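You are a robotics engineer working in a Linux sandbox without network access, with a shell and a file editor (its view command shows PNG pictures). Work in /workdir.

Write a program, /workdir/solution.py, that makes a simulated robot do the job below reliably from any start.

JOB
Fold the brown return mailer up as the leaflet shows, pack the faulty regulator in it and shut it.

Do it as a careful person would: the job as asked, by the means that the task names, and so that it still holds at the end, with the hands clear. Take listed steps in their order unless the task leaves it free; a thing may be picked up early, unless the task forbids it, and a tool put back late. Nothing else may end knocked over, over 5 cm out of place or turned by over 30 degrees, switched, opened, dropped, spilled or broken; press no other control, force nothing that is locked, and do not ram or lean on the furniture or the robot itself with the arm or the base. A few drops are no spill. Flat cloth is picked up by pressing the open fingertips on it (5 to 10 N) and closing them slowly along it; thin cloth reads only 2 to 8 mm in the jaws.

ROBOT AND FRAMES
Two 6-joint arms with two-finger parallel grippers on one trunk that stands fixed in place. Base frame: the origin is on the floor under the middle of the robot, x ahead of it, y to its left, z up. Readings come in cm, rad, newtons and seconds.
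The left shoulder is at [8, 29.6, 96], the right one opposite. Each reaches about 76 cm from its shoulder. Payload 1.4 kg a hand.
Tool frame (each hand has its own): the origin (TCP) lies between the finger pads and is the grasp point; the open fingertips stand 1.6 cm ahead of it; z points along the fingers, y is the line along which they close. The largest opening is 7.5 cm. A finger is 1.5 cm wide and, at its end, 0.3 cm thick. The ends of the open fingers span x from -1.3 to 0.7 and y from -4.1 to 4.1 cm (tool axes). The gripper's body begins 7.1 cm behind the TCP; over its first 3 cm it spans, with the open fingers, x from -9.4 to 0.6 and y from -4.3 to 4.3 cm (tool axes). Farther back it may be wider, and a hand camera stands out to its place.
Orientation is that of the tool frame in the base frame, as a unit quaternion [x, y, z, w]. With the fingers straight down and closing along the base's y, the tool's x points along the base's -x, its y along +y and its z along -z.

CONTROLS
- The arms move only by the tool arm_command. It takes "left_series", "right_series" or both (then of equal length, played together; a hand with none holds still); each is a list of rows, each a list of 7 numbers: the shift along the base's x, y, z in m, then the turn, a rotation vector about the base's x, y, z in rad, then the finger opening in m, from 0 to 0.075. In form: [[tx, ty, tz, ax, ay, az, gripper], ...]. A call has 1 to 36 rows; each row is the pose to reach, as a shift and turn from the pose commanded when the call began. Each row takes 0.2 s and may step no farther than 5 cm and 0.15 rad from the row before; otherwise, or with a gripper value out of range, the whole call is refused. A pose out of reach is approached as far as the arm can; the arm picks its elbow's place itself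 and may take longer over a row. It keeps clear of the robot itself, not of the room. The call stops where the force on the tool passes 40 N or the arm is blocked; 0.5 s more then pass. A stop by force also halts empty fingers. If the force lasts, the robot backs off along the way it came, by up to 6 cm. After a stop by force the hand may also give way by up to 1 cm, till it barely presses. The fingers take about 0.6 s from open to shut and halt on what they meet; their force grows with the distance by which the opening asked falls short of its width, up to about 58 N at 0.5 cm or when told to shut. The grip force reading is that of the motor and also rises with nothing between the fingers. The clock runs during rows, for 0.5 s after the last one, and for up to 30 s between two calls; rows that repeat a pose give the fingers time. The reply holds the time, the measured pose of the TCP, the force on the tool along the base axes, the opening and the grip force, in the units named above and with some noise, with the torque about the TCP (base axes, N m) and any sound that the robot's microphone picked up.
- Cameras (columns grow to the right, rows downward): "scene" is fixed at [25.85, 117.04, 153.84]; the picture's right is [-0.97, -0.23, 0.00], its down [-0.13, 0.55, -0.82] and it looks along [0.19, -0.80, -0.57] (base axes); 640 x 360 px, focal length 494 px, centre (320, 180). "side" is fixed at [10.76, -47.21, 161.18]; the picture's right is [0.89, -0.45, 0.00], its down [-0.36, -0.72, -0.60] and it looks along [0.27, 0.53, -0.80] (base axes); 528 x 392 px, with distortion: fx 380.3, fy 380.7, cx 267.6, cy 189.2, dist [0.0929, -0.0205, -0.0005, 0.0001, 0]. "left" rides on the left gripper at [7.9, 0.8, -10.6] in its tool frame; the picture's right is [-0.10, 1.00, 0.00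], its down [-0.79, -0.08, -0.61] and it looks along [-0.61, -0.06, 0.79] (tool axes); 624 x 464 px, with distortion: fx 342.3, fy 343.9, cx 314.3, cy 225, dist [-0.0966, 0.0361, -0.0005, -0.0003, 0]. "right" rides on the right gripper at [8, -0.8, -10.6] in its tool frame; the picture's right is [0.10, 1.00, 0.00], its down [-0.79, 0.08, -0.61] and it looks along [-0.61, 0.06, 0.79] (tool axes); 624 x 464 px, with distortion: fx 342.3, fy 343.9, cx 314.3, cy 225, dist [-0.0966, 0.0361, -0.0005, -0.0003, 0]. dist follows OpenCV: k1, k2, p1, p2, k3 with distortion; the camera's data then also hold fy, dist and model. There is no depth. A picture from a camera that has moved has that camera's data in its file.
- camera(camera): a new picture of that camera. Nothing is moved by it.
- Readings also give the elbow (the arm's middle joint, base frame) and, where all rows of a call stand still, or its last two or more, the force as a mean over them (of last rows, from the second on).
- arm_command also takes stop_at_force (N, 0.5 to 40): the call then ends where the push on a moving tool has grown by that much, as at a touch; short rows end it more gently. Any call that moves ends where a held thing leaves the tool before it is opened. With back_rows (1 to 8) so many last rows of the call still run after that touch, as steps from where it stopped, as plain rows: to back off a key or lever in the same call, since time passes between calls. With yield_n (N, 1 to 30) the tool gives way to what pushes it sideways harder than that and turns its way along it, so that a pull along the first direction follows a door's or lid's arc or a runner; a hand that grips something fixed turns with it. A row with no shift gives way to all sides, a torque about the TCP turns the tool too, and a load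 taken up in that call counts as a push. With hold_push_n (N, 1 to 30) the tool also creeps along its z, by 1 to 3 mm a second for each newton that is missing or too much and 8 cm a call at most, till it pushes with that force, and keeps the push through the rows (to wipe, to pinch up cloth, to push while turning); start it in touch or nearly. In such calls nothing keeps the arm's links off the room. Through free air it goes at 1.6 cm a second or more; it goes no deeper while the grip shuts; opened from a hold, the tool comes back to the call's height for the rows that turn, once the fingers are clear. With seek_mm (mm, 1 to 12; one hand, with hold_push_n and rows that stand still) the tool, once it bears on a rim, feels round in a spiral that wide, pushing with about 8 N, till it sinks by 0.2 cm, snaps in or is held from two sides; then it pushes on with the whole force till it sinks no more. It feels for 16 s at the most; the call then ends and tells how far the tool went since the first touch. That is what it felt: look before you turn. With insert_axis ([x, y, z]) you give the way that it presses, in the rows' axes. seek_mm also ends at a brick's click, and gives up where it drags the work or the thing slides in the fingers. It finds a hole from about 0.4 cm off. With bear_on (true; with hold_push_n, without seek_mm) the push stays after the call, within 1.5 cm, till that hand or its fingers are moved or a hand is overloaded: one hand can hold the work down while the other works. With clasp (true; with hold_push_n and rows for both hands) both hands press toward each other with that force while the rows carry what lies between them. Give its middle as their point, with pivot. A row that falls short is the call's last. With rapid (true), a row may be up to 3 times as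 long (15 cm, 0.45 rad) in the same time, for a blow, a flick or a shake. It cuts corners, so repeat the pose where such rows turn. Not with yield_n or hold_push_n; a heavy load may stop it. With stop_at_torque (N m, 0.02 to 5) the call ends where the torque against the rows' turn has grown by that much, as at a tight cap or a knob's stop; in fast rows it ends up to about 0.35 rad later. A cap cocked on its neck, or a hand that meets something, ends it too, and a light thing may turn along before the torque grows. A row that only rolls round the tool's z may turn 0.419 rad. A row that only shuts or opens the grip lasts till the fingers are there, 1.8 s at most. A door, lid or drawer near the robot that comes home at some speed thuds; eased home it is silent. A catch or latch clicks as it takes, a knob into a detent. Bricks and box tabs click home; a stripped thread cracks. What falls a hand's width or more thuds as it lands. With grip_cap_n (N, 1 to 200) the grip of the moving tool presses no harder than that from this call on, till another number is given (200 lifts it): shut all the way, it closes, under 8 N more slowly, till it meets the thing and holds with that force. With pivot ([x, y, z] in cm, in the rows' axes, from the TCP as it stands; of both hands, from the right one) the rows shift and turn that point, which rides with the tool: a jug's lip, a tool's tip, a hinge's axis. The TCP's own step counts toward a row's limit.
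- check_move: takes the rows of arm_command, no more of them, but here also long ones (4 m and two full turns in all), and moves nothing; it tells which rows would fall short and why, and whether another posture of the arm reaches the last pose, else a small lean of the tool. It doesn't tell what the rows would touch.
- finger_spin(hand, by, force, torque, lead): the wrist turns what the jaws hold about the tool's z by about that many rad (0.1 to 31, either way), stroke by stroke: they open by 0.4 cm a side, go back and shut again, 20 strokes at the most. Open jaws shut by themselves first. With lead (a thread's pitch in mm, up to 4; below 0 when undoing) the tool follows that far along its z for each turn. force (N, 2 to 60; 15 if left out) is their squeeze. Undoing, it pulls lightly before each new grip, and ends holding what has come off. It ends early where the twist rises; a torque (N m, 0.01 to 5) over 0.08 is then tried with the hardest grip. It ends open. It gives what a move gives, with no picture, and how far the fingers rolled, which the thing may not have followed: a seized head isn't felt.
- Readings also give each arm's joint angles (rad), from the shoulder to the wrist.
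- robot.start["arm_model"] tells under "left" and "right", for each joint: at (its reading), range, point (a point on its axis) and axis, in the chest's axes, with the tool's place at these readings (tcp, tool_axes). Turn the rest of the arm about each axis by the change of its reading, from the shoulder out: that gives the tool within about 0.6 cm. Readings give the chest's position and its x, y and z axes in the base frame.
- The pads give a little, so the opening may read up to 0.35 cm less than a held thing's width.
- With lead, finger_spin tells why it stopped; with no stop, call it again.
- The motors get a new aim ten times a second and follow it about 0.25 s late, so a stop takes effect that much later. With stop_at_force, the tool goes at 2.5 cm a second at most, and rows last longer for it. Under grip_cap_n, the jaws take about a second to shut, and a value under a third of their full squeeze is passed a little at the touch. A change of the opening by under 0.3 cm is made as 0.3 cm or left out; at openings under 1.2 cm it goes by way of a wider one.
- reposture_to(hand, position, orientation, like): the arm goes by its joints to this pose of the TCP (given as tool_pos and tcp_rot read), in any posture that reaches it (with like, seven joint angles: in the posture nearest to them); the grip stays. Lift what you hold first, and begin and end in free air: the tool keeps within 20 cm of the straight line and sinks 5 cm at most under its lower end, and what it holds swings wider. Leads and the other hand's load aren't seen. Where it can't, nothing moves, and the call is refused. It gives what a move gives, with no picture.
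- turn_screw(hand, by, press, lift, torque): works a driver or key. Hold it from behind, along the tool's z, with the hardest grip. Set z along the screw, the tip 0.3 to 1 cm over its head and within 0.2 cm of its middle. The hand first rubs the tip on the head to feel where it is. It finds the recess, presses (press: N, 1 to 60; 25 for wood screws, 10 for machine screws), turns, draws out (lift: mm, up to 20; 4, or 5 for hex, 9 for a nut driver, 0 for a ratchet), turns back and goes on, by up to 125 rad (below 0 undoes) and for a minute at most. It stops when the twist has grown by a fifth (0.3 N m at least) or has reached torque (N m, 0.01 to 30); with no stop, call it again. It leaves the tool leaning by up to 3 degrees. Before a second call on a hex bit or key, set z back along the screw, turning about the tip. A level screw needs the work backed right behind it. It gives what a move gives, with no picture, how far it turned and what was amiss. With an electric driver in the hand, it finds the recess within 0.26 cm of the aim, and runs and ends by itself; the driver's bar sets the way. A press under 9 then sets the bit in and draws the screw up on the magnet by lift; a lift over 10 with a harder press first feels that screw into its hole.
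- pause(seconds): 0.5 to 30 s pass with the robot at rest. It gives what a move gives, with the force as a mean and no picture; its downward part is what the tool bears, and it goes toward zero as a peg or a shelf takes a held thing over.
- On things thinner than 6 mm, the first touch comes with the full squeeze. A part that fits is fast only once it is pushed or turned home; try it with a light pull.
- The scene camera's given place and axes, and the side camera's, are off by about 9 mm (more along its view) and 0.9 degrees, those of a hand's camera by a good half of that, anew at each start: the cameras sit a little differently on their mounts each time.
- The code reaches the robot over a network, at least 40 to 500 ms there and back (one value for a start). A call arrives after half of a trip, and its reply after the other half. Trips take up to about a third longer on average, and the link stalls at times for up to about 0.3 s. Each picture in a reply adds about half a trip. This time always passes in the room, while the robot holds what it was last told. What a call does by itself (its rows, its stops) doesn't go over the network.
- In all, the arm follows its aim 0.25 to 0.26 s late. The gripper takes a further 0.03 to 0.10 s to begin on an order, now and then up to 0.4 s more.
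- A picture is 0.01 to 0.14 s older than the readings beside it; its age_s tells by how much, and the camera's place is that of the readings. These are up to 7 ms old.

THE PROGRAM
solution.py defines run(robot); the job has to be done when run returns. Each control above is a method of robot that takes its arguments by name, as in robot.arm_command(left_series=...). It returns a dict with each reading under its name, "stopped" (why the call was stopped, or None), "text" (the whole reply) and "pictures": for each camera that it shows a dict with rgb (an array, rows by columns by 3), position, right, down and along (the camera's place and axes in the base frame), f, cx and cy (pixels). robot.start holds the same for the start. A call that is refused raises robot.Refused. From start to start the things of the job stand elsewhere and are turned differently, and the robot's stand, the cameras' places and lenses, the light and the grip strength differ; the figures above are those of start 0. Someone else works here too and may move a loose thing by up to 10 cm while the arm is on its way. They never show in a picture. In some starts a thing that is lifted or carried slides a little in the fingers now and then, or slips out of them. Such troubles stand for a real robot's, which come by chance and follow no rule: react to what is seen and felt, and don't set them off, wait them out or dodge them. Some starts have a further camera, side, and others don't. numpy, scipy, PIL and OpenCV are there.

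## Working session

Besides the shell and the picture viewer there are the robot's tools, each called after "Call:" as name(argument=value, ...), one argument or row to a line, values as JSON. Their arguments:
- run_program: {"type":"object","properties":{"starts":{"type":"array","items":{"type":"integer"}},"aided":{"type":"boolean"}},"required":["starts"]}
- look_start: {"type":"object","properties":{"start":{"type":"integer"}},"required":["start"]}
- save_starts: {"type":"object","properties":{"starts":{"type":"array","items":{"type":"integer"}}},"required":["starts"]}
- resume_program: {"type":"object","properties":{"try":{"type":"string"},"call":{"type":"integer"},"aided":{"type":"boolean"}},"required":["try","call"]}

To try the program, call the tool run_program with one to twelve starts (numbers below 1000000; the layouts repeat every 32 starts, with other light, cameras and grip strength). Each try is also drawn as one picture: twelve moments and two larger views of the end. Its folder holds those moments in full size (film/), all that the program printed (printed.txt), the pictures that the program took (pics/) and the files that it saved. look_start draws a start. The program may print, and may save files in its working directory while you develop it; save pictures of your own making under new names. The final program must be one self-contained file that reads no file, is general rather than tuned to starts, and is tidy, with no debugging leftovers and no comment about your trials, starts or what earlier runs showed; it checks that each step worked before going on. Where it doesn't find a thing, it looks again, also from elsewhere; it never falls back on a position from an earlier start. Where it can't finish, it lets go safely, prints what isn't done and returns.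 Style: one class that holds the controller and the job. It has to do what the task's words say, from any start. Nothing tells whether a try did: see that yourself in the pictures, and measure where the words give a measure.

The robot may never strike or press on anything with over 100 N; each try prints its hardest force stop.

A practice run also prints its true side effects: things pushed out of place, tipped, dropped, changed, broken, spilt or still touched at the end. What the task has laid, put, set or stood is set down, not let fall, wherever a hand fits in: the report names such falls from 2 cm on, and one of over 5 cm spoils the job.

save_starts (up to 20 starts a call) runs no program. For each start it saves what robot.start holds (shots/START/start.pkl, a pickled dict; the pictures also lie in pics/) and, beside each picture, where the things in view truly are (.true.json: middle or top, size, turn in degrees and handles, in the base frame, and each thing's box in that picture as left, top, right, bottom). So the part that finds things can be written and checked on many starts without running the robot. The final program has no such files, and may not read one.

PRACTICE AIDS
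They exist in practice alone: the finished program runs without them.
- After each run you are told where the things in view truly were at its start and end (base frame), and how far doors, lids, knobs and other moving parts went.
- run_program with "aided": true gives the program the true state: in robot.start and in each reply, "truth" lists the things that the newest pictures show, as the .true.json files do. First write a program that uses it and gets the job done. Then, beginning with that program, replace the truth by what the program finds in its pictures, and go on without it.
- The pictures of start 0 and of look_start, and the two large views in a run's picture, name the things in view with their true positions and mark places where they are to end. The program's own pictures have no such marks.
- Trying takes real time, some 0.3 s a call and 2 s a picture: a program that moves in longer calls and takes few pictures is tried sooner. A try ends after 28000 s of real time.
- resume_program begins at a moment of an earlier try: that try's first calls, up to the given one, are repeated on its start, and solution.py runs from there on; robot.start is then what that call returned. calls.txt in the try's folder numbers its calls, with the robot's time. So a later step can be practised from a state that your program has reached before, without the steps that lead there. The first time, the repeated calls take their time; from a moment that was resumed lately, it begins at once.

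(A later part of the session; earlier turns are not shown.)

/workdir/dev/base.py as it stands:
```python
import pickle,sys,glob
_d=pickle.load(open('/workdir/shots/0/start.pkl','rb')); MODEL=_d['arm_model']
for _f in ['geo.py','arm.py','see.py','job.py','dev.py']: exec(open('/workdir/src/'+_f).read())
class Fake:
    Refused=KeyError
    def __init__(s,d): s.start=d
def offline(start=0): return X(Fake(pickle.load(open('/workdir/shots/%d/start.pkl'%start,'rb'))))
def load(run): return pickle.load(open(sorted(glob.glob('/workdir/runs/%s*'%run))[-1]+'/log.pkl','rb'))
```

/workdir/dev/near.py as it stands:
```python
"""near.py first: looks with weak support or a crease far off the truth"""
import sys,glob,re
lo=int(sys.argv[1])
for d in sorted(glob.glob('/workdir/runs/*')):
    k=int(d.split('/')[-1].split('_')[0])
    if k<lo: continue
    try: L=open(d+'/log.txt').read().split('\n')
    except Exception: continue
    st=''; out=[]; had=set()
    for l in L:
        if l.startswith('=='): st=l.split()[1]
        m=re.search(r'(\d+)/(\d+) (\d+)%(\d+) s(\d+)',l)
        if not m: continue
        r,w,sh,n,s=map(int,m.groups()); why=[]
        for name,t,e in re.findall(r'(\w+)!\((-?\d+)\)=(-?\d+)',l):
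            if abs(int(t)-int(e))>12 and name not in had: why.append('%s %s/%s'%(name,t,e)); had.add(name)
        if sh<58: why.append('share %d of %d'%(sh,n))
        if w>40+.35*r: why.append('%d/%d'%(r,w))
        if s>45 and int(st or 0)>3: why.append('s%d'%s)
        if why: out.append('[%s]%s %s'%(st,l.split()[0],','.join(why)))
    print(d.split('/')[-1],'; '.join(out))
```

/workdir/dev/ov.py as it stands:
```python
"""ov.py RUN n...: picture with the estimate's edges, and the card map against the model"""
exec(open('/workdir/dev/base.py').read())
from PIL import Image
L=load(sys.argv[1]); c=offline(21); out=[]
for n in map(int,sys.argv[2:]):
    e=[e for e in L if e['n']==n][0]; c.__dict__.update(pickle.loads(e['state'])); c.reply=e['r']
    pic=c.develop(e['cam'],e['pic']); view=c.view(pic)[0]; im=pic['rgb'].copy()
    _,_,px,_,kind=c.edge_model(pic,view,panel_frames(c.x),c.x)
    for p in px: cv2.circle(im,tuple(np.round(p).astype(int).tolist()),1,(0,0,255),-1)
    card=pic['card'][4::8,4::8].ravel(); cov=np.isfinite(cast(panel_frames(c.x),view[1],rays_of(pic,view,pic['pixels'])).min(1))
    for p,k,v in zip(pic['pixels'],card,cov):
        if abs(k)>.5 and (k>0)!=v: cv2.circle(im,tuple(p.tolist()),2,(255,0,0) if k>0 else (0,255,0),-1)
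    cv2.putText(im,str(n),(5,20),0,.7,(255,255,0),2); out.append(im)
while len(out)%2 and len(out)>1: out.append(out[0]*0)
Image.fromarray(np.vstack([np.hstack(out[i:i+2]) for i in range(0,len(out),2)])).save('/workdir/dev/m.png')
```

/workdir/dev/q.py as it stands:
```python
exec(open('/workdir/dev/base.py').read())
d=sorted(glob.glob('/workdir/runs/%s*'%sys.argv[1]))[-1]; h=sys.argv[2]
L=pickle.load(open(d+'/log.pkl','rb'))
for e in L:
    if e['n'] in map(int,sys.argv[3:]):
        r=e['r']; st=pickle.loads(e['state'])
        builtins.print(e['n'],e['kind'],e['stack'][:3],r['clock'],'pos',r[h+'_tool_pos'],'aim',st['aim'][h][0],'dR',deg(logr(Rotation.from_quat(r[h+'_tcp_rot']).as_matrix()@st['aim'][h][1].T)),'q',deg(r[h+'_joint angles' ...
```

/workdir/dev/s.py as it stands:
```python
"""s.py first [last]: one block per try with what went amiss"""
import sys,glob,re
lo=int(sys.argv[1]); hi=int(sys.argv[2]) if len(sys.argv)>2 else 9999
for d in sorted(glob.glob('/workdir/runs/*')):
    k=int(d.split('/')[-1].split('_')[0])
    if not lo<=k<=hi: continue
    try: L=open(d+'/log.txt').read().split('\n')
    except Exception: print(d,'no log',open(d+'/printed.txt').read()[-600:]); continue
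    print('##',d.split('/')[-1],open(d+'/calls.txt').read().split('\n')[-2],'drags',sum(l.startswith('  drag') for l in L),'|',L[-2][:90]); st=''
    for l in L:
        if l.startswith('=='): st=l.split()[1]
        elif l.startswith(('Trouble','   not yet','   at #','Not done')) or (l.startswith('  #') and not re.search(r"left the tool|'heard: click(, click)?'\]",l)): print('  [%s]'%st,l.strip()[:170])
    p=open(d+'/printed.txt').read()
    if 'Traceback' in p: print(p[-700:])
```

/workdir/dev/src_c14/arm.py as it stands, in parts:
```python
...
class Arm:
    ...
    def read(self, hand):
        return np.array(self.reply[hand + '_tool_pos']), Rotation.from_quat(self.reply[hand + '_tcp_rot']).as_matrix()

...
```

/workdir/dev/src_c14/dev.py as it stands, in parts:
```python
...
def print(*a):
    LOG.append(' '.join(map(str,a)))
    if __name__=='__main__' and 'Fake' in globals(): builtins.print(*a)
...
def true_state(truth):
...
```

```bash
cd /workdir; python3 dev/s.py 109 | cut -c1-300; python3 dev/near.py 109 | cut -c1-220 | head -30; python3 dev/drags.py 109
```

```text
## 109_start119 410 1108.7 s arm_command drags 4 | The regulator is packed and the mailer is shut.
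  [14] #311 ['the right forearm leant on something, up to 8 N']
  [14] #312 ['the right forearm leant on something, up to 7 N']
## 109_start122 459 1297.3 s arm_command drags 4 | The regulator is packed and the mailer is shut.
  [7] not yet folding the crease "front" [31]
  [7] Trouble while folding the crease "front": the fingers did not take the card
  [7] at #188 <lambda>>raise_front_wall>check_pinch
## 109_start126 418 1097.6 s arm_command drags 5 | The regulator is packed and the mailer is shut.
## 109_start130 396 1038.8 s arm_command drags 3 | The regulator is packed and the mailer is shut.
## 109_start140 406 1069.0 s arm_command drags 4 | The regulator is packed and the mailer is shut.
## 109_start143 433 1135.8 s arm_command drags 6 | The regulator is packed and the mailer is shut.
109_start119 
109_start122 [7]#167 front 1/31,share 56 of 213; [7]#171 s55; [7]#216 backearL -17/-30
109_start126 
109_start130 [8]#164 s58
109_start140 
109_start143 [8]#192 s56
109_start119 4; 109_start122 4; 109_start126 5; 109_start130 3; 109_start140 4; 109_start143 6; 
1 5 7 4 L 6.0 got 3.2 min 3.0 max 3.3
2 4 5 3 L 4.9 got 2.7 min 2.1 max 3.2
2 5 7 6 L 6.0 got 3.4 min 2.4 max 4.3
2 7 10 5 L 8.3 got 4.9 min 4.4 max 5.5
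2 10 14 4 L 12.1 got 6.6 min 5.1 max 8.1
2 14 20 4 L 16.3 got 9.0 min 7.4 max 10.7
```

```bash
cd /workdir; bash dev/l.sh 109_start122 7 7 | cut -c1-220; sed -n '/def front_grip/,/def fold_ear/p' src/job.py
```

```text
== 7 folding the crease "front" 148
#151 l (43.4 15.3 5) err(0.8 1.7 1.8)  | backearL!(-22)=-30 524/9 96%232 s1 
   pinch 0.2
   plan right front tilt 4 margin 0.76 gap -0.3 19 27
#155 r (43.2 15.1 4) err(0.6 1.8 1.7)  | backearL!(-22)=-30 614/9 91%204 s5 
   plan right front tilt 4 margin 0.75 gap -0.3 19 27
   pinch 0.2
  #162 ['stopped in row 6 (right hand): the held thing left the tool; the commanded pose is now the measured one']
#167 r (42.4 16.0 5) err(0.4 -1.0 7.1) back 83 backearL -19 | front!(1)=31 backearL!(-19)=-30 644/36 56%213 s30 f0.21
   not yet folding the crease "front" [31]
#171 l (42.6 18.9 -0) err(0.6 1.9 2.0)  | front!(1)=33 backearL!(-19)=-30 610/10 86%248 s55 f0.39
#174 l (42.0 18.8 -1) err(0.0 1.8 1.4)  | front!(1)=37 backearL!(-19)=-30 525/14 92%228 s8 
   pinch 0.2
   plan right front tilt 0 margin 0.72 gap -0.0 19 27
#180 r (43.8 13.4 7) err(1.0 0.2 6.3) backearR -17 | front!(1)=32 backearL!(-19)=-30 696/26 67%236 s25 f0.20
#183 r (44.3 13.1 8) err(1.5 -0.1 7.9)  | front!(1)=29 backearL!(-19)=-30 553/35 63%232 s9 
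   pinch 0.0
Trouble while folding the crease "front": the fingers did not take the card
   at #188 <lambda>>raise_front_wall>check_pinch
#194 l (43.9 13.8 4) err(1.1 0.7 3.1)  | front=2 backearL!(-19)=-30 564/17 91%221 s38 f0.45
#198 l (43.5 14.2 3) err(0.7 1.1 2.4)  | front=1 backearL!(-19)=-30 890/52 95%175 s1 f0.40
#201 l (43.6 14.4 3) err(0.8 1.3 2.1)  | backearL!(-19)=-30 510/9 96%236 s1 
   pinch 0.2
#205 r (43.7 14.7 2) err(0.8 1.8 1.4)  | backearL!(-19)=-30 651/7 92%210 s6 
   pinch 0.55
#216 r (43.6 14.9 2) err(0.8 1.6 1.3) front 52 | front=52 backearL!(-17)=-30 708/6 96%174 s2 
    def front_grip(self, hand, a, pitch, reach=2.0, opening=0.0, press=0.0):
        """The front wall between the fingers, the hand leaning to its own side."""
        s = -1 if hand == 'left' else 1
        R, t = self.panel('front', front=a)
        turn = R @ self.panel('front', front=90)[0].T @ down(90 + s * 90, pitch)
        return Pose(R @ (s * 3.5, -5.645 - reach, 0) + t, turn, opening, push=-press * UP)

    def check_pinch(self, hand):
        print('   pinch', self.reply[hand + '_width'])  # DEV
        if not 0.08 < self.reply[hand + '_width'] < 1.2:
            raise Hitch('the fingers did not take the card')

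    def carried(self, pose, goal):
        """The poses by which a hand that holds the mailer so lifts it to another stand."""
        change = change_of(self.x[STAND], goal)
        change[:2] = change[:2] @ rotv(self.x[5] * UP)[:2, :2]
        lifted = [self.placed([shifted(pose, 0, 0, 0.8)], share * change)[0] for share in np.linspace(0, 1, 14)]
        return [shifted(pose, 0, 0, -TABLE) for pose in lifted + self.placed([pose], change)]

    def hold_tuck(self, hand):
        """Pinch the top of the upright lid, and take the mailer back to its first stand if it has strayed."""
        goal = self.first_stand()

        def poses():
            way = [self.flap_grip('L', 'tuck', (2, 24), 15, self.angle('tuck'), out, opening)
                   for out, opening in ((8, 5), (4, 5), (0, 5), (0, 0), (0, 0), (0, 0))]
            return way + (self.carried(way[-1], goal) if self.off(goal) > 3.5 else [])
        way = self.approach(hand, poses, 'floor', True)
        self.move(hand, *way[:5], step=1.5)
        self.check_pinch(hand)
        if way[5:]:
            self.expect(STAND, goal, (0.7, 0.7, rad(3)))
            self.move(hand, *way[5:], step=1.5, turn=0.08, carrying=True)

    def tipped(self, holder, pivot, axis, angle):
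        """The holder's command that tips the mailer about this line on the table."""
        (p, R), turn = self.aim[holder], rotv(rad(angle) * rotv(self.x[5] * UP) @ axis)
        return self.at(*pivot) + turn @ (p - self.at(*pivot)) + 0.6 * UP, turn @ R, None

    def raise_front_wall(self):
        """Tip the mailer back by its lid, slide one finger under the front wall, pinch that and turn it past upright."""
        holder, hand = HANDS

        def pose(a, reach=2.3, opening=0.0, press=0.0):
            return self.front_grip('left', a, 32, reach, opening, press)

        def poses():
            pinch = pose(40)
            low = pinch._replace(place=vec(-3.5, -8.6, 1.0), opening=6.5, point=finger(-1, 6.5))
            way = [shifted(low, 0, -4.5, 4), shifted(low, 0, -4, 0.2), low]
            way += [Pose(low.place + (pinch.place - low.place) * k, low.turn, 6.5 * (1 - k), finger(-1, 6.5 * (1 - k))) for k in np.linspace(0.2, 1, 5)]
            way += [pinch] * 3 + [pose(a, press=5) for a in np.linspace(45, 98, 9)]
            return way + [pose(a) for a in (90, 75, 60)] + [pose(60, opening=3.5)] * 3 + [pose(60, 9, 3.5)]
        self.hold_tuck(holder)
        outside, under, *way = self.approach(hand, poses, 'front', True)
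        held = *self.aim[holder], None
        self.go({holder: [self.tipped(holder, (0, 5.8, 0), (-1, 0, 0), (30 + self.attempt) * (self.angle('front') < 20))], hand: [outside]}, step=1)
        self.move(hand, under, step=1)
        self.peek(hand)  # DEV
        self.move(holder, held, step=1)
        self.release(holder)
        self.move(hand, *way[:-16], step=1.5)
        self.check_pinch(hand)
        self.park(holder)
        self.move(hand, *way[-16:-7], step=1.5)
        self.wait(12)
        self.peek(hand)  # DEV
        self.move(hand, *way[-7:], step=1.5)
        self.look(hand, front=57)

    def hold_front(self, hand, pitch=25):
        """Pinch the front wall, set it upright and press the mailer on the table at its second stand."""
        if self.holder == hand:
            return
        self.release(other_hand(hand))
        self.park(other_hand(hand))
        goal, within = self.second_stand(), 1.2 if self.attempt else 2.4

        def poses():
            rest, wide = max(self.angle('front'), 62), np.interp(self.angle('front'), [45, 58, 85], [5.2, 4, 3.2])
            way = [self.front_grip(hand, rest, pitch, *grip) for grip in ((10, wide), (6, wide), (2, wide), (2, 0), (2, 0), (2, 0))]
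            way += [self.front_grip(hand, a, pitch, press=press) for a, press in zip(np.linspace(rest, 91, 5), np.linspace(4, 14, 5))]
            if self.off(goal) < within:
                return way
            moved = self.carried(self.front_grip(hand, 91, pitch), goal)
            return way[:-2] + moved + [moved[-1]._replace(push=way[-1].push)]
        way = self.approach(hand, poses, 'front' if self.off(goal) < within else 'floor', True)
        self.move(hand, *way[:5], step=1.5)
        self.check_pinch(hand)
        self.holder = hand
        if self.off(goal) >= within:
            self.expect(STAND, goal, (0.7, 0.7, rad(3)))
        self.expect(crease('front'), rad(91), rad(2))
        self.move(hand, *way[5:], step=1.5, turn=0.08, carrying=True)
        self.overview(other_hand(hand))

    # ---- ears and side walls

    def fold_ear(self, wall, side):
```

```bash
cd /workdir; python3 dev/q.py 109_start122 right $(seq 154 166) | cut -c1-230;  python3 dev/q.py 109_start122 right $(seq 204 215) | cut -c1-230; python3 dev/ov.py 109_start122 155 167 171 205
```

```text
154 move ['wait', 'picture', 'look'] 386.5 pos [40.16, 1.11, 80.75] aim [40.28  1.04 80.73] dR [-0.33 -0.06  0.18] q [ 34.  32.   0. 131. -35.  78.  56.] F [-0.5, 0.1, 1.6] M [-0.03, -0.01, 0.02] False
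155 pic ['picture', 'look', 'approach'] 386.5 pos [40.16, 1.11, 80.75] aim [40.28  1.04 80.73] dR [-0.33 -0.06  0.18] q [ 34.  32.   0. 131. -35.  78.  56.] F [-0.5, 0.1, 1.6] M [-0.03, -0.01, 0.02] 0.021
156 move ['go', 'raise_front_wall', '<lambda>'] 390.9 pos [39.75, 1.25, 76.97] aim [39.94  1.33 76.9 ] dR [-0.42  0.27  0.32] q [ 34.  40.   0. 131. -43.  79.  57.] F [-1.5, -1.9, 2.8] M [-0.05, 0.05, 0.05] False
157 move ['go', 'move', 'raise_front_wall'] 392.6 pos [39.77, 5.2, 76.77] aim [39.85  5.24 76.66] dR [ 0.09 -0.47  0.41] q [ 40.  43.   0. 125. -41.  84.  60.] F [-2.1, -2.8, 1.6] M [0.05, -0.05, 0.07] False
158 move ['go', 'move', 'raise_front_wall'] 395.6 pos [39.82, 5.24, 76.7] aim [39.85  5.24 76.66] dR [-0.11 -0.43  0.12] q [ 40.  43.   0. 125. -41.  84.  60.] F [-2.1, -3.1, 2.1] M [0.02, -0.06, 0.05] False
159 move ['go', 'move', 'release'] 398.3 pos [39.82, 5.24, 76.69] aim [39.85  5.24 76.66] dR [-0.11 -0.43  0.12] q [ 40.  43.   0. 125. -41.  84.  60.] F [-1.1, -1.6, 2.2] M [0.02, -0.06, 0.03] False
160 move ['go', 'move', 'raise_front_wall'] 400.8 pos [40.01, 4.61, 75.16] aim [39.87  4.36 74.79] dR [ 0.59 -0.4  -0.14] q [ 39.  46.   0. 125. -45.  83.  60.] F [-0.1, 0.5, 2.8] M [0.06, 0.08, -0.04] False
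161 move ['go', 'move', 'travel'] 403.8 pos [39.98, 4.64, 75.11] aim [39.87  4.36 74.79] dR [ 0.63 -0.26 -0.2 ] q [ 39.  46.   0. 125. -45.  83.  60.] F [-0.9, -1.7, 2.6] M [0.08, 0.07, -0.01] False
162 move ['go', 'move', 'raise_front_wall'] 406.2 pos [38.65, 3.73, 74.29] aim [38.65  3.73 74.29] dR [0. 0. 0.] q [ 42.  42.   0. 120. -24.  92.  54.] F [-0.7, 1.2, -0.8] M [-0.02, 0.0, 0.02] False
163 move ['go', 'go', 'move'] 410.3 pos [39.06, 6.59, 77.29] aim [39.01  6.55 77.13] dR [0.29 0.06 0.07] q [ 56.  57.   0.  71.  41. 123.  46.] F [2.1, 3.8, 0.2] M [-0.03, -0.01, -0.06] False
164 move ['wait', 'raise_front_wall', '<lambda>'] 423.1 pos [38.99, 6.51, 77.18] aim [39.01  6.55 77.13] dR [0.04 0.06 0.11] q [ 56.  57.   0.  71.  41. 123.  46.] F [0.2, 0.4, -0.4] M [-0.01, 0.02, 0.03] False
165 move ['go', 'move', 'raise_front_wall'] 428.2 pos [39.84, 1.71, 81.83] aim [39.62  1.63 81.83] dR [ 0.14 -0.45 -0.35] q [ 41.  28.   0. 119.  -7.  95.  49.] F [3.2, 4.3, -2.8] M [0.02, -0.07, -0.1] False
166 move ['wait', 'picture', 'look'] 429.7 pos [39.86, 1.66, 81.82] aim [39.62  1.63 81.83] dR [ 0.14 -0.45 -0.35] q [ 41.  28.   0. 119.  -7.  95.  48.] F [2.5, 2.7, -1.6] M [0.0, -0.04, -0.04] False
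204 move ['wait', 'picture', 'look'] 506.1 pos [39.96, 0.14, 80.89] aim [40.    0.24 80.83] dR [-0.26  0.01  0.09] q [ 32.  31.   0. 130. -30.  74.  56.] F [-0.2, -0.1, 2.1] M [-0.03, 0.03, 0.0] False
205 pic ['picture', 'look', 'approach'] 506.1 pos [39.96, 0.14, 80.89] aim [40.    0.24 80.83] dR [-0.26  0.01  0.09] q [ 32.  31.   0. 130. -30.  74.  56.] F [-0.2, -0.1, 2.1] M [-0.03, 0.03, 0.0] 0.035
206 move ['go', 'raise_front_wall', '<lambda>'] 510.3 pos [40.07, 0.96, 77.01] aim [40.09  0.98 76.95] dR [-0.03 -0.16  0.36] q [ 33.  40.   0. 129. -39.  76.  57.] F [-0.2, -1.3, 0.4] M [0.02, -0.05, 0.05] False
207 move ['go', 'move', 'raise_front_wall'] 512.1 pos [40.15, 5.0, 76.92] aim [40.14  4.89 76.7 ] dR [ 0.18 -0.46  0.04] q [ 38.  43.   0. 123. -37.  81.  60.] F [-2.8, -1.9, 1.9] M [0.04, -0.06, -0.04] False
208 move ['go', 'move', 'raise_front_wall'] 515.2 pos [40.1, 5.0, 76.86] aim [40.14  4.89 76.7 ] dR [ 0.05 -0.31  0.07] q [ 38.  43.   0. 123. -37.  81.  60.] F [-1.4, -1.6, 1.7] M [0.06, -0.04, -0.01] False
209 move ['go', 'move', 'release'] 518.3 pos [40.11, 5.0, 76.86] aim [40.14  4.89 76.7 ] dR [ 0.05 -0.31  0.07] q [ 38.  43.   0. 123. -37.  81.  60.] F [-1.7, -1.5, 2.7] M [0.02, -0.04, 0.03] False
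210 move ['go', 'move', 'raise_front_wall'] 520.7 pos [40.39, 4.67, 75.7] aim [40.13  4.01 74.83] dR [ 2.17 -0.75 -0.17] q [ 37.  46.   0. 124. -42.  79.  61.] F [-0.6, -0.7, 3.6] M [0.26, 0.04, -0.04] False
211 move ['go', 'move', 'travel'] 523.4 pos [40.39, 4.66, 75.7] aim [40.13  4.01 74.83] dR [ 2.17 -0.75 -0.17] q [ 37.  46.   0. 124. -42.  79.  61.] F [-1.3, 0.4, 4.1] M [0.22, 0.08, 0.0] False
212 move ['go', 'move', 'raise_front_wall'] 528.4 pos [40.17, 7.14, 78.44] aim [39.43  6.27 77.27] dR [ 2.23 -2.19 -0.05] q [ 54.  59.   0.  63.  47. 121.  48.] F [-5.6, -4.9, 12.5] M [0.48, -0.06, -0.03] False
213 move ['wait', 'raise_front_wall', '<lambda>'] 541.3 pos [40.21, 7.2, 78.37] aim [39.43  6.27 77.27] dR [ 2.23 -2.41 -0.02] q [ 54.  59.   0.  63.  47. 122.  48.] F [-1.9, -1.6, 12.1] M [0.3, 0.0, 0.05] False
214 move ['go', 'move', 'raise_front_wall'] 546.6 pos [39.84, 1.39, 81.91] aim [39.79  1.28 81.91] dR [-0.02 -0.42 -0.23] q [ 40.  28.   0. 116.  -2.  92.  49.] F [3.4, 3.5, -2.2] M [0.04, -0.04, -0.05] False
215 move ['wait', 'picture', 'look'] 548.0 pos [39.85, 1.39, 81.91] aim [39.79  1.28 81.91] dR [-0.02 -0.42 -0.23] q [ 40.  28.   0. 116.  -2.  92.  49.] F [2.6, 2.9, -2.0] M [-0.02, -0.01, -0.07] False
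```

View /workdir/dev/m.png

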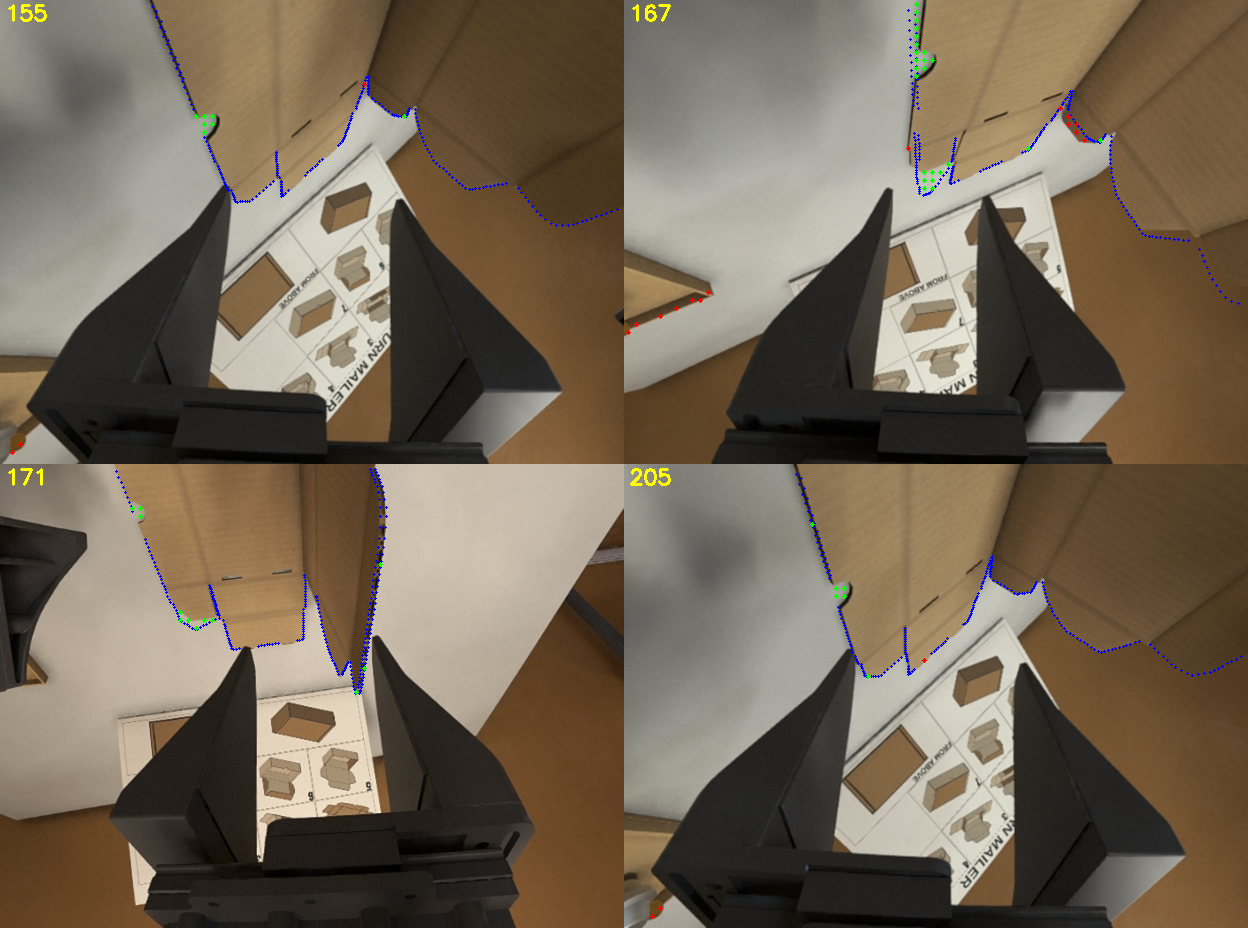

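```bash
cd /workdir; cat dev/full.py; cat dev/one.py; cat dev/b.py; python3 dev/b.py full.py 109_start122 148 7 7
```

```text
def run(robot):
    c=X(robot)
    try: c.do_job()
    except SystemExit: pass
    finally: c.save()
ATTEMPTS=1
def run(robot):
    c=X(robot)
    try: c.do_job()
    except SystemExit: pass
    finally: c.save()
"""b.py exp.py [RUN CALL]: build solution.py from src + experiment, optionally with the state of an earlier try"""
import sys,pickle,glob
d=pickle.load(open('/workdir/shots/0/start.pkl','rb'))
src='MODEL=%r\n'%d['arm_model']
if len(sys.argv)>2:
    r=sorted(glob.glob('/workdir/runs/%s*'%sys.argv[2]))[-1]
    e=[e for e in pickle.load(open(r+'/log.pkl','rb')) if e['n']==int(sys.argv[3])][0]
    src+='RESUME=%r\n'%e['state']; print(r,e['kind'],e['r']['clock'])
if len(sys.argv)>4: src+='STAGE=%s\n'%sys.argv[4]
if len(sys.argv)>5: src+='LAST=%s\n'%sys.argv[5]
src+=''.join(open('/workdir/src/'+f).read()+'\n' for f in ['geo.py','arm.py','see.py','job.py','dev.py'])+open('/workdir/dev/'+sys.argv[1]).read()
compile(src,'s','exec'); open('/workdir/solution.py','w').write(src)
/workdir/runs/109_start122 pic 371.6
```

Call:
resume_program(
  try="109_start122",
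  call=148,
  aided=true,
)

```text
start 122: the program ran to its end; ended at 587 s after 82 calls; force stops 0; side effects: none; picture: runs/110_start122/film.png
truly, at the start (base frame, cm): brown return mailer middle [46.7, 18.0, 74.1], turned -68.0 degrees; faulty regulator middle [52.5, -20.9, 76.0], turned 174.0 degrees; brown return mailer inside top [47.1, 18.1, 74.3], turned -68.0 degrees; brown return mailer left front ear middle [34.9, 25.6, 74.1], turned to -0.0 degrees (shut 90.0, open 0.0); brown return mailer front wall middle [39.0, 14.9, 74.1], turned to 0.0 degrees (shut 90.0, open 0.0); brown return mailer left outer wall middle [42.3, 29.1, 74.1], turned to -0.0 degrees (shut 90.0, open 0.0); brown return mailer left wall top middle [41.2, 31.9, 74.1], turned to 0.0 degrees (shut 90.0, open 0.0); brown return mailer left inner wall middle [40.1, 34.6, 74.1], turned to 0.0 degrees (shut 90.0, open 0.0); brown return mailer left back ear middle [50.1, 31.6, 74.1], turned to 0.0 degrees (shut 90.0, open 0.0); brown return mailer right front ear middle [43.3, 4.3, 74.1], turned to -0.0 degrees (shut 90.0, open 0.0); brown return mailer back wall middle [54.4, 21.0, 74.1], turned to -0.0 degrees (shut 90.0, open 0.0); brown return mailer right outer wall middle [51.1, 6.8, 74.1], turned to -0.0 degrees (shut 90.0, open 0.0); brown return mailer right wall top middle [52.2, 4.0, 74.1], turned to 0.0 degrees (shut 90.0, open 0.0); brown return mailer left lid wing middle [58.4, 33.5, 74.1], turned to 0.0 degrees (shut 90.0, open 0.0); brown return mailer right back ear middle [58.5, 10.3, 74.1], turned to 0.0 degrees (shut 90.0, open 0.0); brown return mailer lid middle [62.0, 24.0, 74.1], turned to -0.0 degrees (shut 90.0, open 0.0)
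truly, at the end (base frame, cm): brown return mailer middle [42.3, 14.5, 74.1], turned 0.0 degrees; faulty regulator middle [52.5, -20.9, 76.0], turned 174.0 degrees; brown return mailer inside top [42.3, 14.9, 74.3], turned 0.0 degrees; brown return mailer front wall middle [42.4, 7.4, 76.3], turned to 57.0 degrees (shut 90.0, open 0.0); brown return mailer left front ear middle [30.9, 7.4, 76.3], turned to 0.2 degrees (shut 90.0, open 0.0); brown return mailer left outer wall middle [30.3, 14.4, 74.2], turned to 0.4 degrees (shut 90.0, open 0.0); brown return mailer right front ear middle [53.8, 7.6, 76.3], turned to 0.1 degrees (shut 90.0, open 0.0); brown return mailer left wall top middle [27.3, 14.4, 74.2], turned to 0.1 degrees (shut 90.0, open 0.0); brown return mailer lid middle [42.2, 21.6, 84.9], turned to 0.7 degrees (shut 90.0, open 0.0); brown return mailer back wall middle [42.3, 20.5, 76.8], turned to 82.0 degrees (shut 90.0, open 0.0); brown return mailer left lid wing middle [32.1, 21.5, 85.0], turned to 0.4 degrees (shut 90.0, open 0.0); brown return mailer left inner wall middle [24.4, 14.3, 74.2], turned to -0.0 degrees (shut 90.0, open 0.0); brown return mailer left back ear middle [30.9, 21.1, 76.5], turned to -17.0 degrees (shut 90.0, open 0.0); brown return mailer tuck flap middle [42.2, 21.9, 92.5], turned to 17.6 degrees (shut 90.0, open 0.0); brown return mailer right outer wall middle [54.3, 14.6, 74.2], turned to 0.5 degrees (shut 90.0, open 0.0); brown return mailer right lid wing middle [52.4, 21.7, 85.0], turned to 0.3 degrees (shut 90.0, open 0.0)
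truly, parts that move: brown return mailer left front ear turns from 90 (shut) to 0 (open) degrees: -0 at the start, -0 to 0.2 on the way, 0.2 at the end; brown return mailer front wall turns from 90 (shut) to 0 (open) degrees: 0 at the start, 0 to 97.9 on the way, 57 at the end; brown return mailer left outer wall turns from 90 (shut) to 0 (open) degrees: -0 at the start, -0 to 1.6 on the way, 0.4 at the end; brown return mailer left wall top turns from 90 (shut) to 0 (open) degrees: 0 at the start, 0 to 0.2 on the way, 0.1 at the end; brown return mailer left inner wall turns from 90 (shut) to 0 (open) degrees: 0 at the start, 0 to 0 on the way, -0 at the end; brown return mailer left back ear turns from 90 (shut) to 0 (open) degrees: 0 at the start, -41.7 to 0.2 on the way, -17 at the end; brown return mailer right front ear turns from 90 (shut) to 0 (open) degrees: -0 at the start, -0 to 0.2 on the way, 0.1 at the end; brown return mailer back wall turns from 90 (shut) to 0 (open) degrees: -0 at the start, -0.1 to 149.9 on the way, 82 at the end
7 230 #230 r (43.1 16.2 2) err(0.8 1.7 1.6) front 57 | front=56 711/5 91%178 s7
```

```bash
cd /workdir; cat runs/110_start122/log.txt | cut -c1-220; cat > dev/tr.py <<'E'
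exec(open('/workdir/dev/base.py').read())
for e in load(sys.argv[1]):
    if e['kind']=='pic' and int(sys.argv[2])<=e['n']<=int(sys.argv[3]):
        p,a=true_state(e['truth']); builtins.print(e['n'],e['cam'],e['tag'],p,{k:a[k] for k in sys.argv[4:] if k in a})
E
python3 dev/tr.py 110_start122 0 999 front back lid tuck
```

```text
== 7 folding the crease "front" 148
#151 l (43.4 15.3 5) err(0.8 1.7 1.7)  | backearL!(-22)=-30 520/9 96%231 s1 
   pinch 0.22
   plan right front tilt 4 margin 0.76 gap -0.4 19 27
#155 r (43.2 15.3 4) err(0.6 1.7 1.5)  | backearL!(-22)=-30 605/8 91%208 s4 
   plan right front tilt 4 margin 0.76 gap -0.6 19 27
#158 peek r tilt 10 back 76 lid -3 tuck 11 F [-2.7  -2.82  3.3 ] w 6.51
   pinch 0.26
  #163 ['stopped in row 21 (right hand): the held thing left the tool; the commanded pose is now the measured one']
#166 peek r  front 15 back 81 lid 1 tuck 15 backearL -18 F [-2.24 -3.35  0.9 ] w 0.0
#169 r (43.2 15.3 4) err(1.0 -4.6 3.4)  | front!(15)=57 back!(81)=88 backearL!(-18)=-30 489/71 15%177 s6 f0.13
Trouble while folding the crease "front": the mailer is not as expected
   at #169 <lambda>>raise_front_wall>look
#175 l (43.2 21.3 3) err(1.0 1.4 2.1) backearR -17 | front!(15)=7 back!(81)=90 backearL!(-18)=-30 536/196 68%211 s97 f0.42
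#179 l (42.8 21.3 3) err(0.6 1.4 2.0)  | front=11 back!(81)=90 backearL!(-18)=-30 966/101 75%145 s1 f0.33
#182 l (42.9 21.5 3) err(0.7 1.6 2.2)  | back!(81)=90 backearL!(-18)=-30 520/191 55%233 s1 f0.46
   pinch 0.0
Trouble while folding the crease "front": the fingers did not take the card
   at #183 <lambda>>raise_front_wall>hold_tuck>check_pinch
#188 l (43.0 21.5 3) err(0.8 1.6 2.3)  | front=11 back!(81)=89 backearL!(-18)=-30 549/108 47%317 s1 f0.42
#192 l (42.7 21.2 2) err(0.5 1.3 1.9)  | front=12 back!(81)=89 backearL!(-18)=-30 995/89 73%157 s1 f0.33
#195 l (42.9 21.4 3) err(0.7 1.5 2.3)  | back!(81)=89 backearL!(-18)=-30 backearR!(-17)=-23 529/179 55%235 s1 f0.44
   pinch 0.0
Trouble while folding the crease "front": the fingers did not take the card
   at #196 <lambda>>raise_front_wall>hold_tuck>check_pinch
#201 l (42.9 21.4 3) err(0.7 1.4 2.3) back 76 tuck 18 | front!(15)=48 back!(76)=89 backearL!(-17)=-30 backearR!(-17)=-23 546/172 45%289 s4 f0.37
#205 r (42.6 21.3 3) err(0.4 1.3 2.0)  | front=11 951/9 96%304 s34 f0.35
#209 l (42.5 21.5 3) err(0.3 1.5 2.0)  | front=13 962/40 96%156 s1 f0.37
#212 l (42.7 21.6 3) err(0.5 1.6 2.0)  |  488/11 89%228 s3 
   pinch 0.2
#217 r (43.1 16.4 2) err(0.8 1.8 1.5) back 79 tuck 15 |  540/0 91%177 s19 
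#220 peek r tilt 16 back 69 lid -3 F [-3.6  -2.77  2.8 ] w 6.49
   pinch 0.22
#227 peek r  front 98 back 82 lid 1 tuck 18 F [-1.51 -2.85  4.8 ] w 0.22
#230 r (43.1 16.2 2) err(0.8 1.7 1.6) front 57 | front=56 711/5 91%178 s7 
151 left  [42.6  13.6  74.1   2.86  0.  ] {'front': 0.1, 'back': 89.3, 'lid': 0.8, 'tuck': 14.2}
155 right  [42.6 13.6 74.2  2.5  0. ] {'front': 0.1, 'back': 88.5, 'lid': 1.0, 'tuck': 13.9}
158 right peek [42.2 15.1 75.6  3.  10. ] {'front': 0.1, 'back': 76.0, 'lid': -3.0, 'tuck': 11.3}
166 right peek [42.2  19.9  74.1   0.57  0.  ] {'front': 14.9, 'back': 80.8, 'lid': 1.1, 'tuck': 14.6}
169 right  [42.2  19.9  74.1   0.57  0.  ] {'front': 14.9, 'back': 80.8, 'lid': 1.1, 'tuck': 14.6}
175 left  [42.2  19.9  74.1   0.57  0.  ] {'front': 14.9, 'back': 80.8, 'lid': 1.1, 'tuck': 14.6}
179 left  [42.2  19.9  74.1   0.57  0.  ] {'front': 14.9, 'back': 80.8, 'lid': 1.1, 'tuck': 14.6}
182 left  [42.2  19.9  74.1   0.57  0.  ] {'front': 14.9, 'back': 80.8, 'lid': 1.1, 'tuck': 14.6}
188 left  [42.2  19.9  74.1   0.57  0.  ] {'front': 14.9, 'back': 80.8, 'lid': 1.1, 'tuck': 14.6}
192 left  [42.2  19.9  74.1   0.57  0.  ] {'front': 14.9, 'back': 80.8, 'lid': 1.1, 'tuck': 14.6}
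195 left  [42.2  19.9  74.1   0.57  0.  ] {'front': 14.9, 'back': 80.8, 'lid': 1.1, 'tuck': 14.6}
201 left  [42.2  20.   74.1   0.57  0.  ] {'front': 14.9, 'back': 75.5, 'lid': 1.9, 'tuck': 18.0}
205 right  [42.2  20.   74.1   0.57  0.  ] {'front': 14.9, 'back': 75.5, 'lid': 1.9, 'tuck': 18.0}
209 left  [42.2  20.   74.1   0.57  0.  ] {'front': 14.9, 'back': 75.5, 'lid': 1.9, 'tuck': 18.0}
212 left  [42.2  20.   74.1   0.57  0.  ] {'front': 14.9, 'back': 75.5, 'lid': 1.9, 'tuck': 18.0}
217 right  [42.3  14.6  74.2   0.57  0.  ] {'front': 14.9, 'back': 79.4, 'lid': 0.9, 'tuck': 15.1}
220 right peek [42.1 15.7 76.1  1.  16. ] {'front': 14.9, 'back': 68.6, 'lid': -2.8, 'tuck': 12.7}
227 right peek [42.5 14.8 74.1  0.   0. ] {'front': 97.9, 'back': 81.9, 'lid': 0.7, 'tuck': 17.6}
230 right  [42.3 14.5 74.1  0.5  0. ] {'front': 57.0, 'back': 82.0, 'lid': 0.7, 'tuck': 17.6}
```

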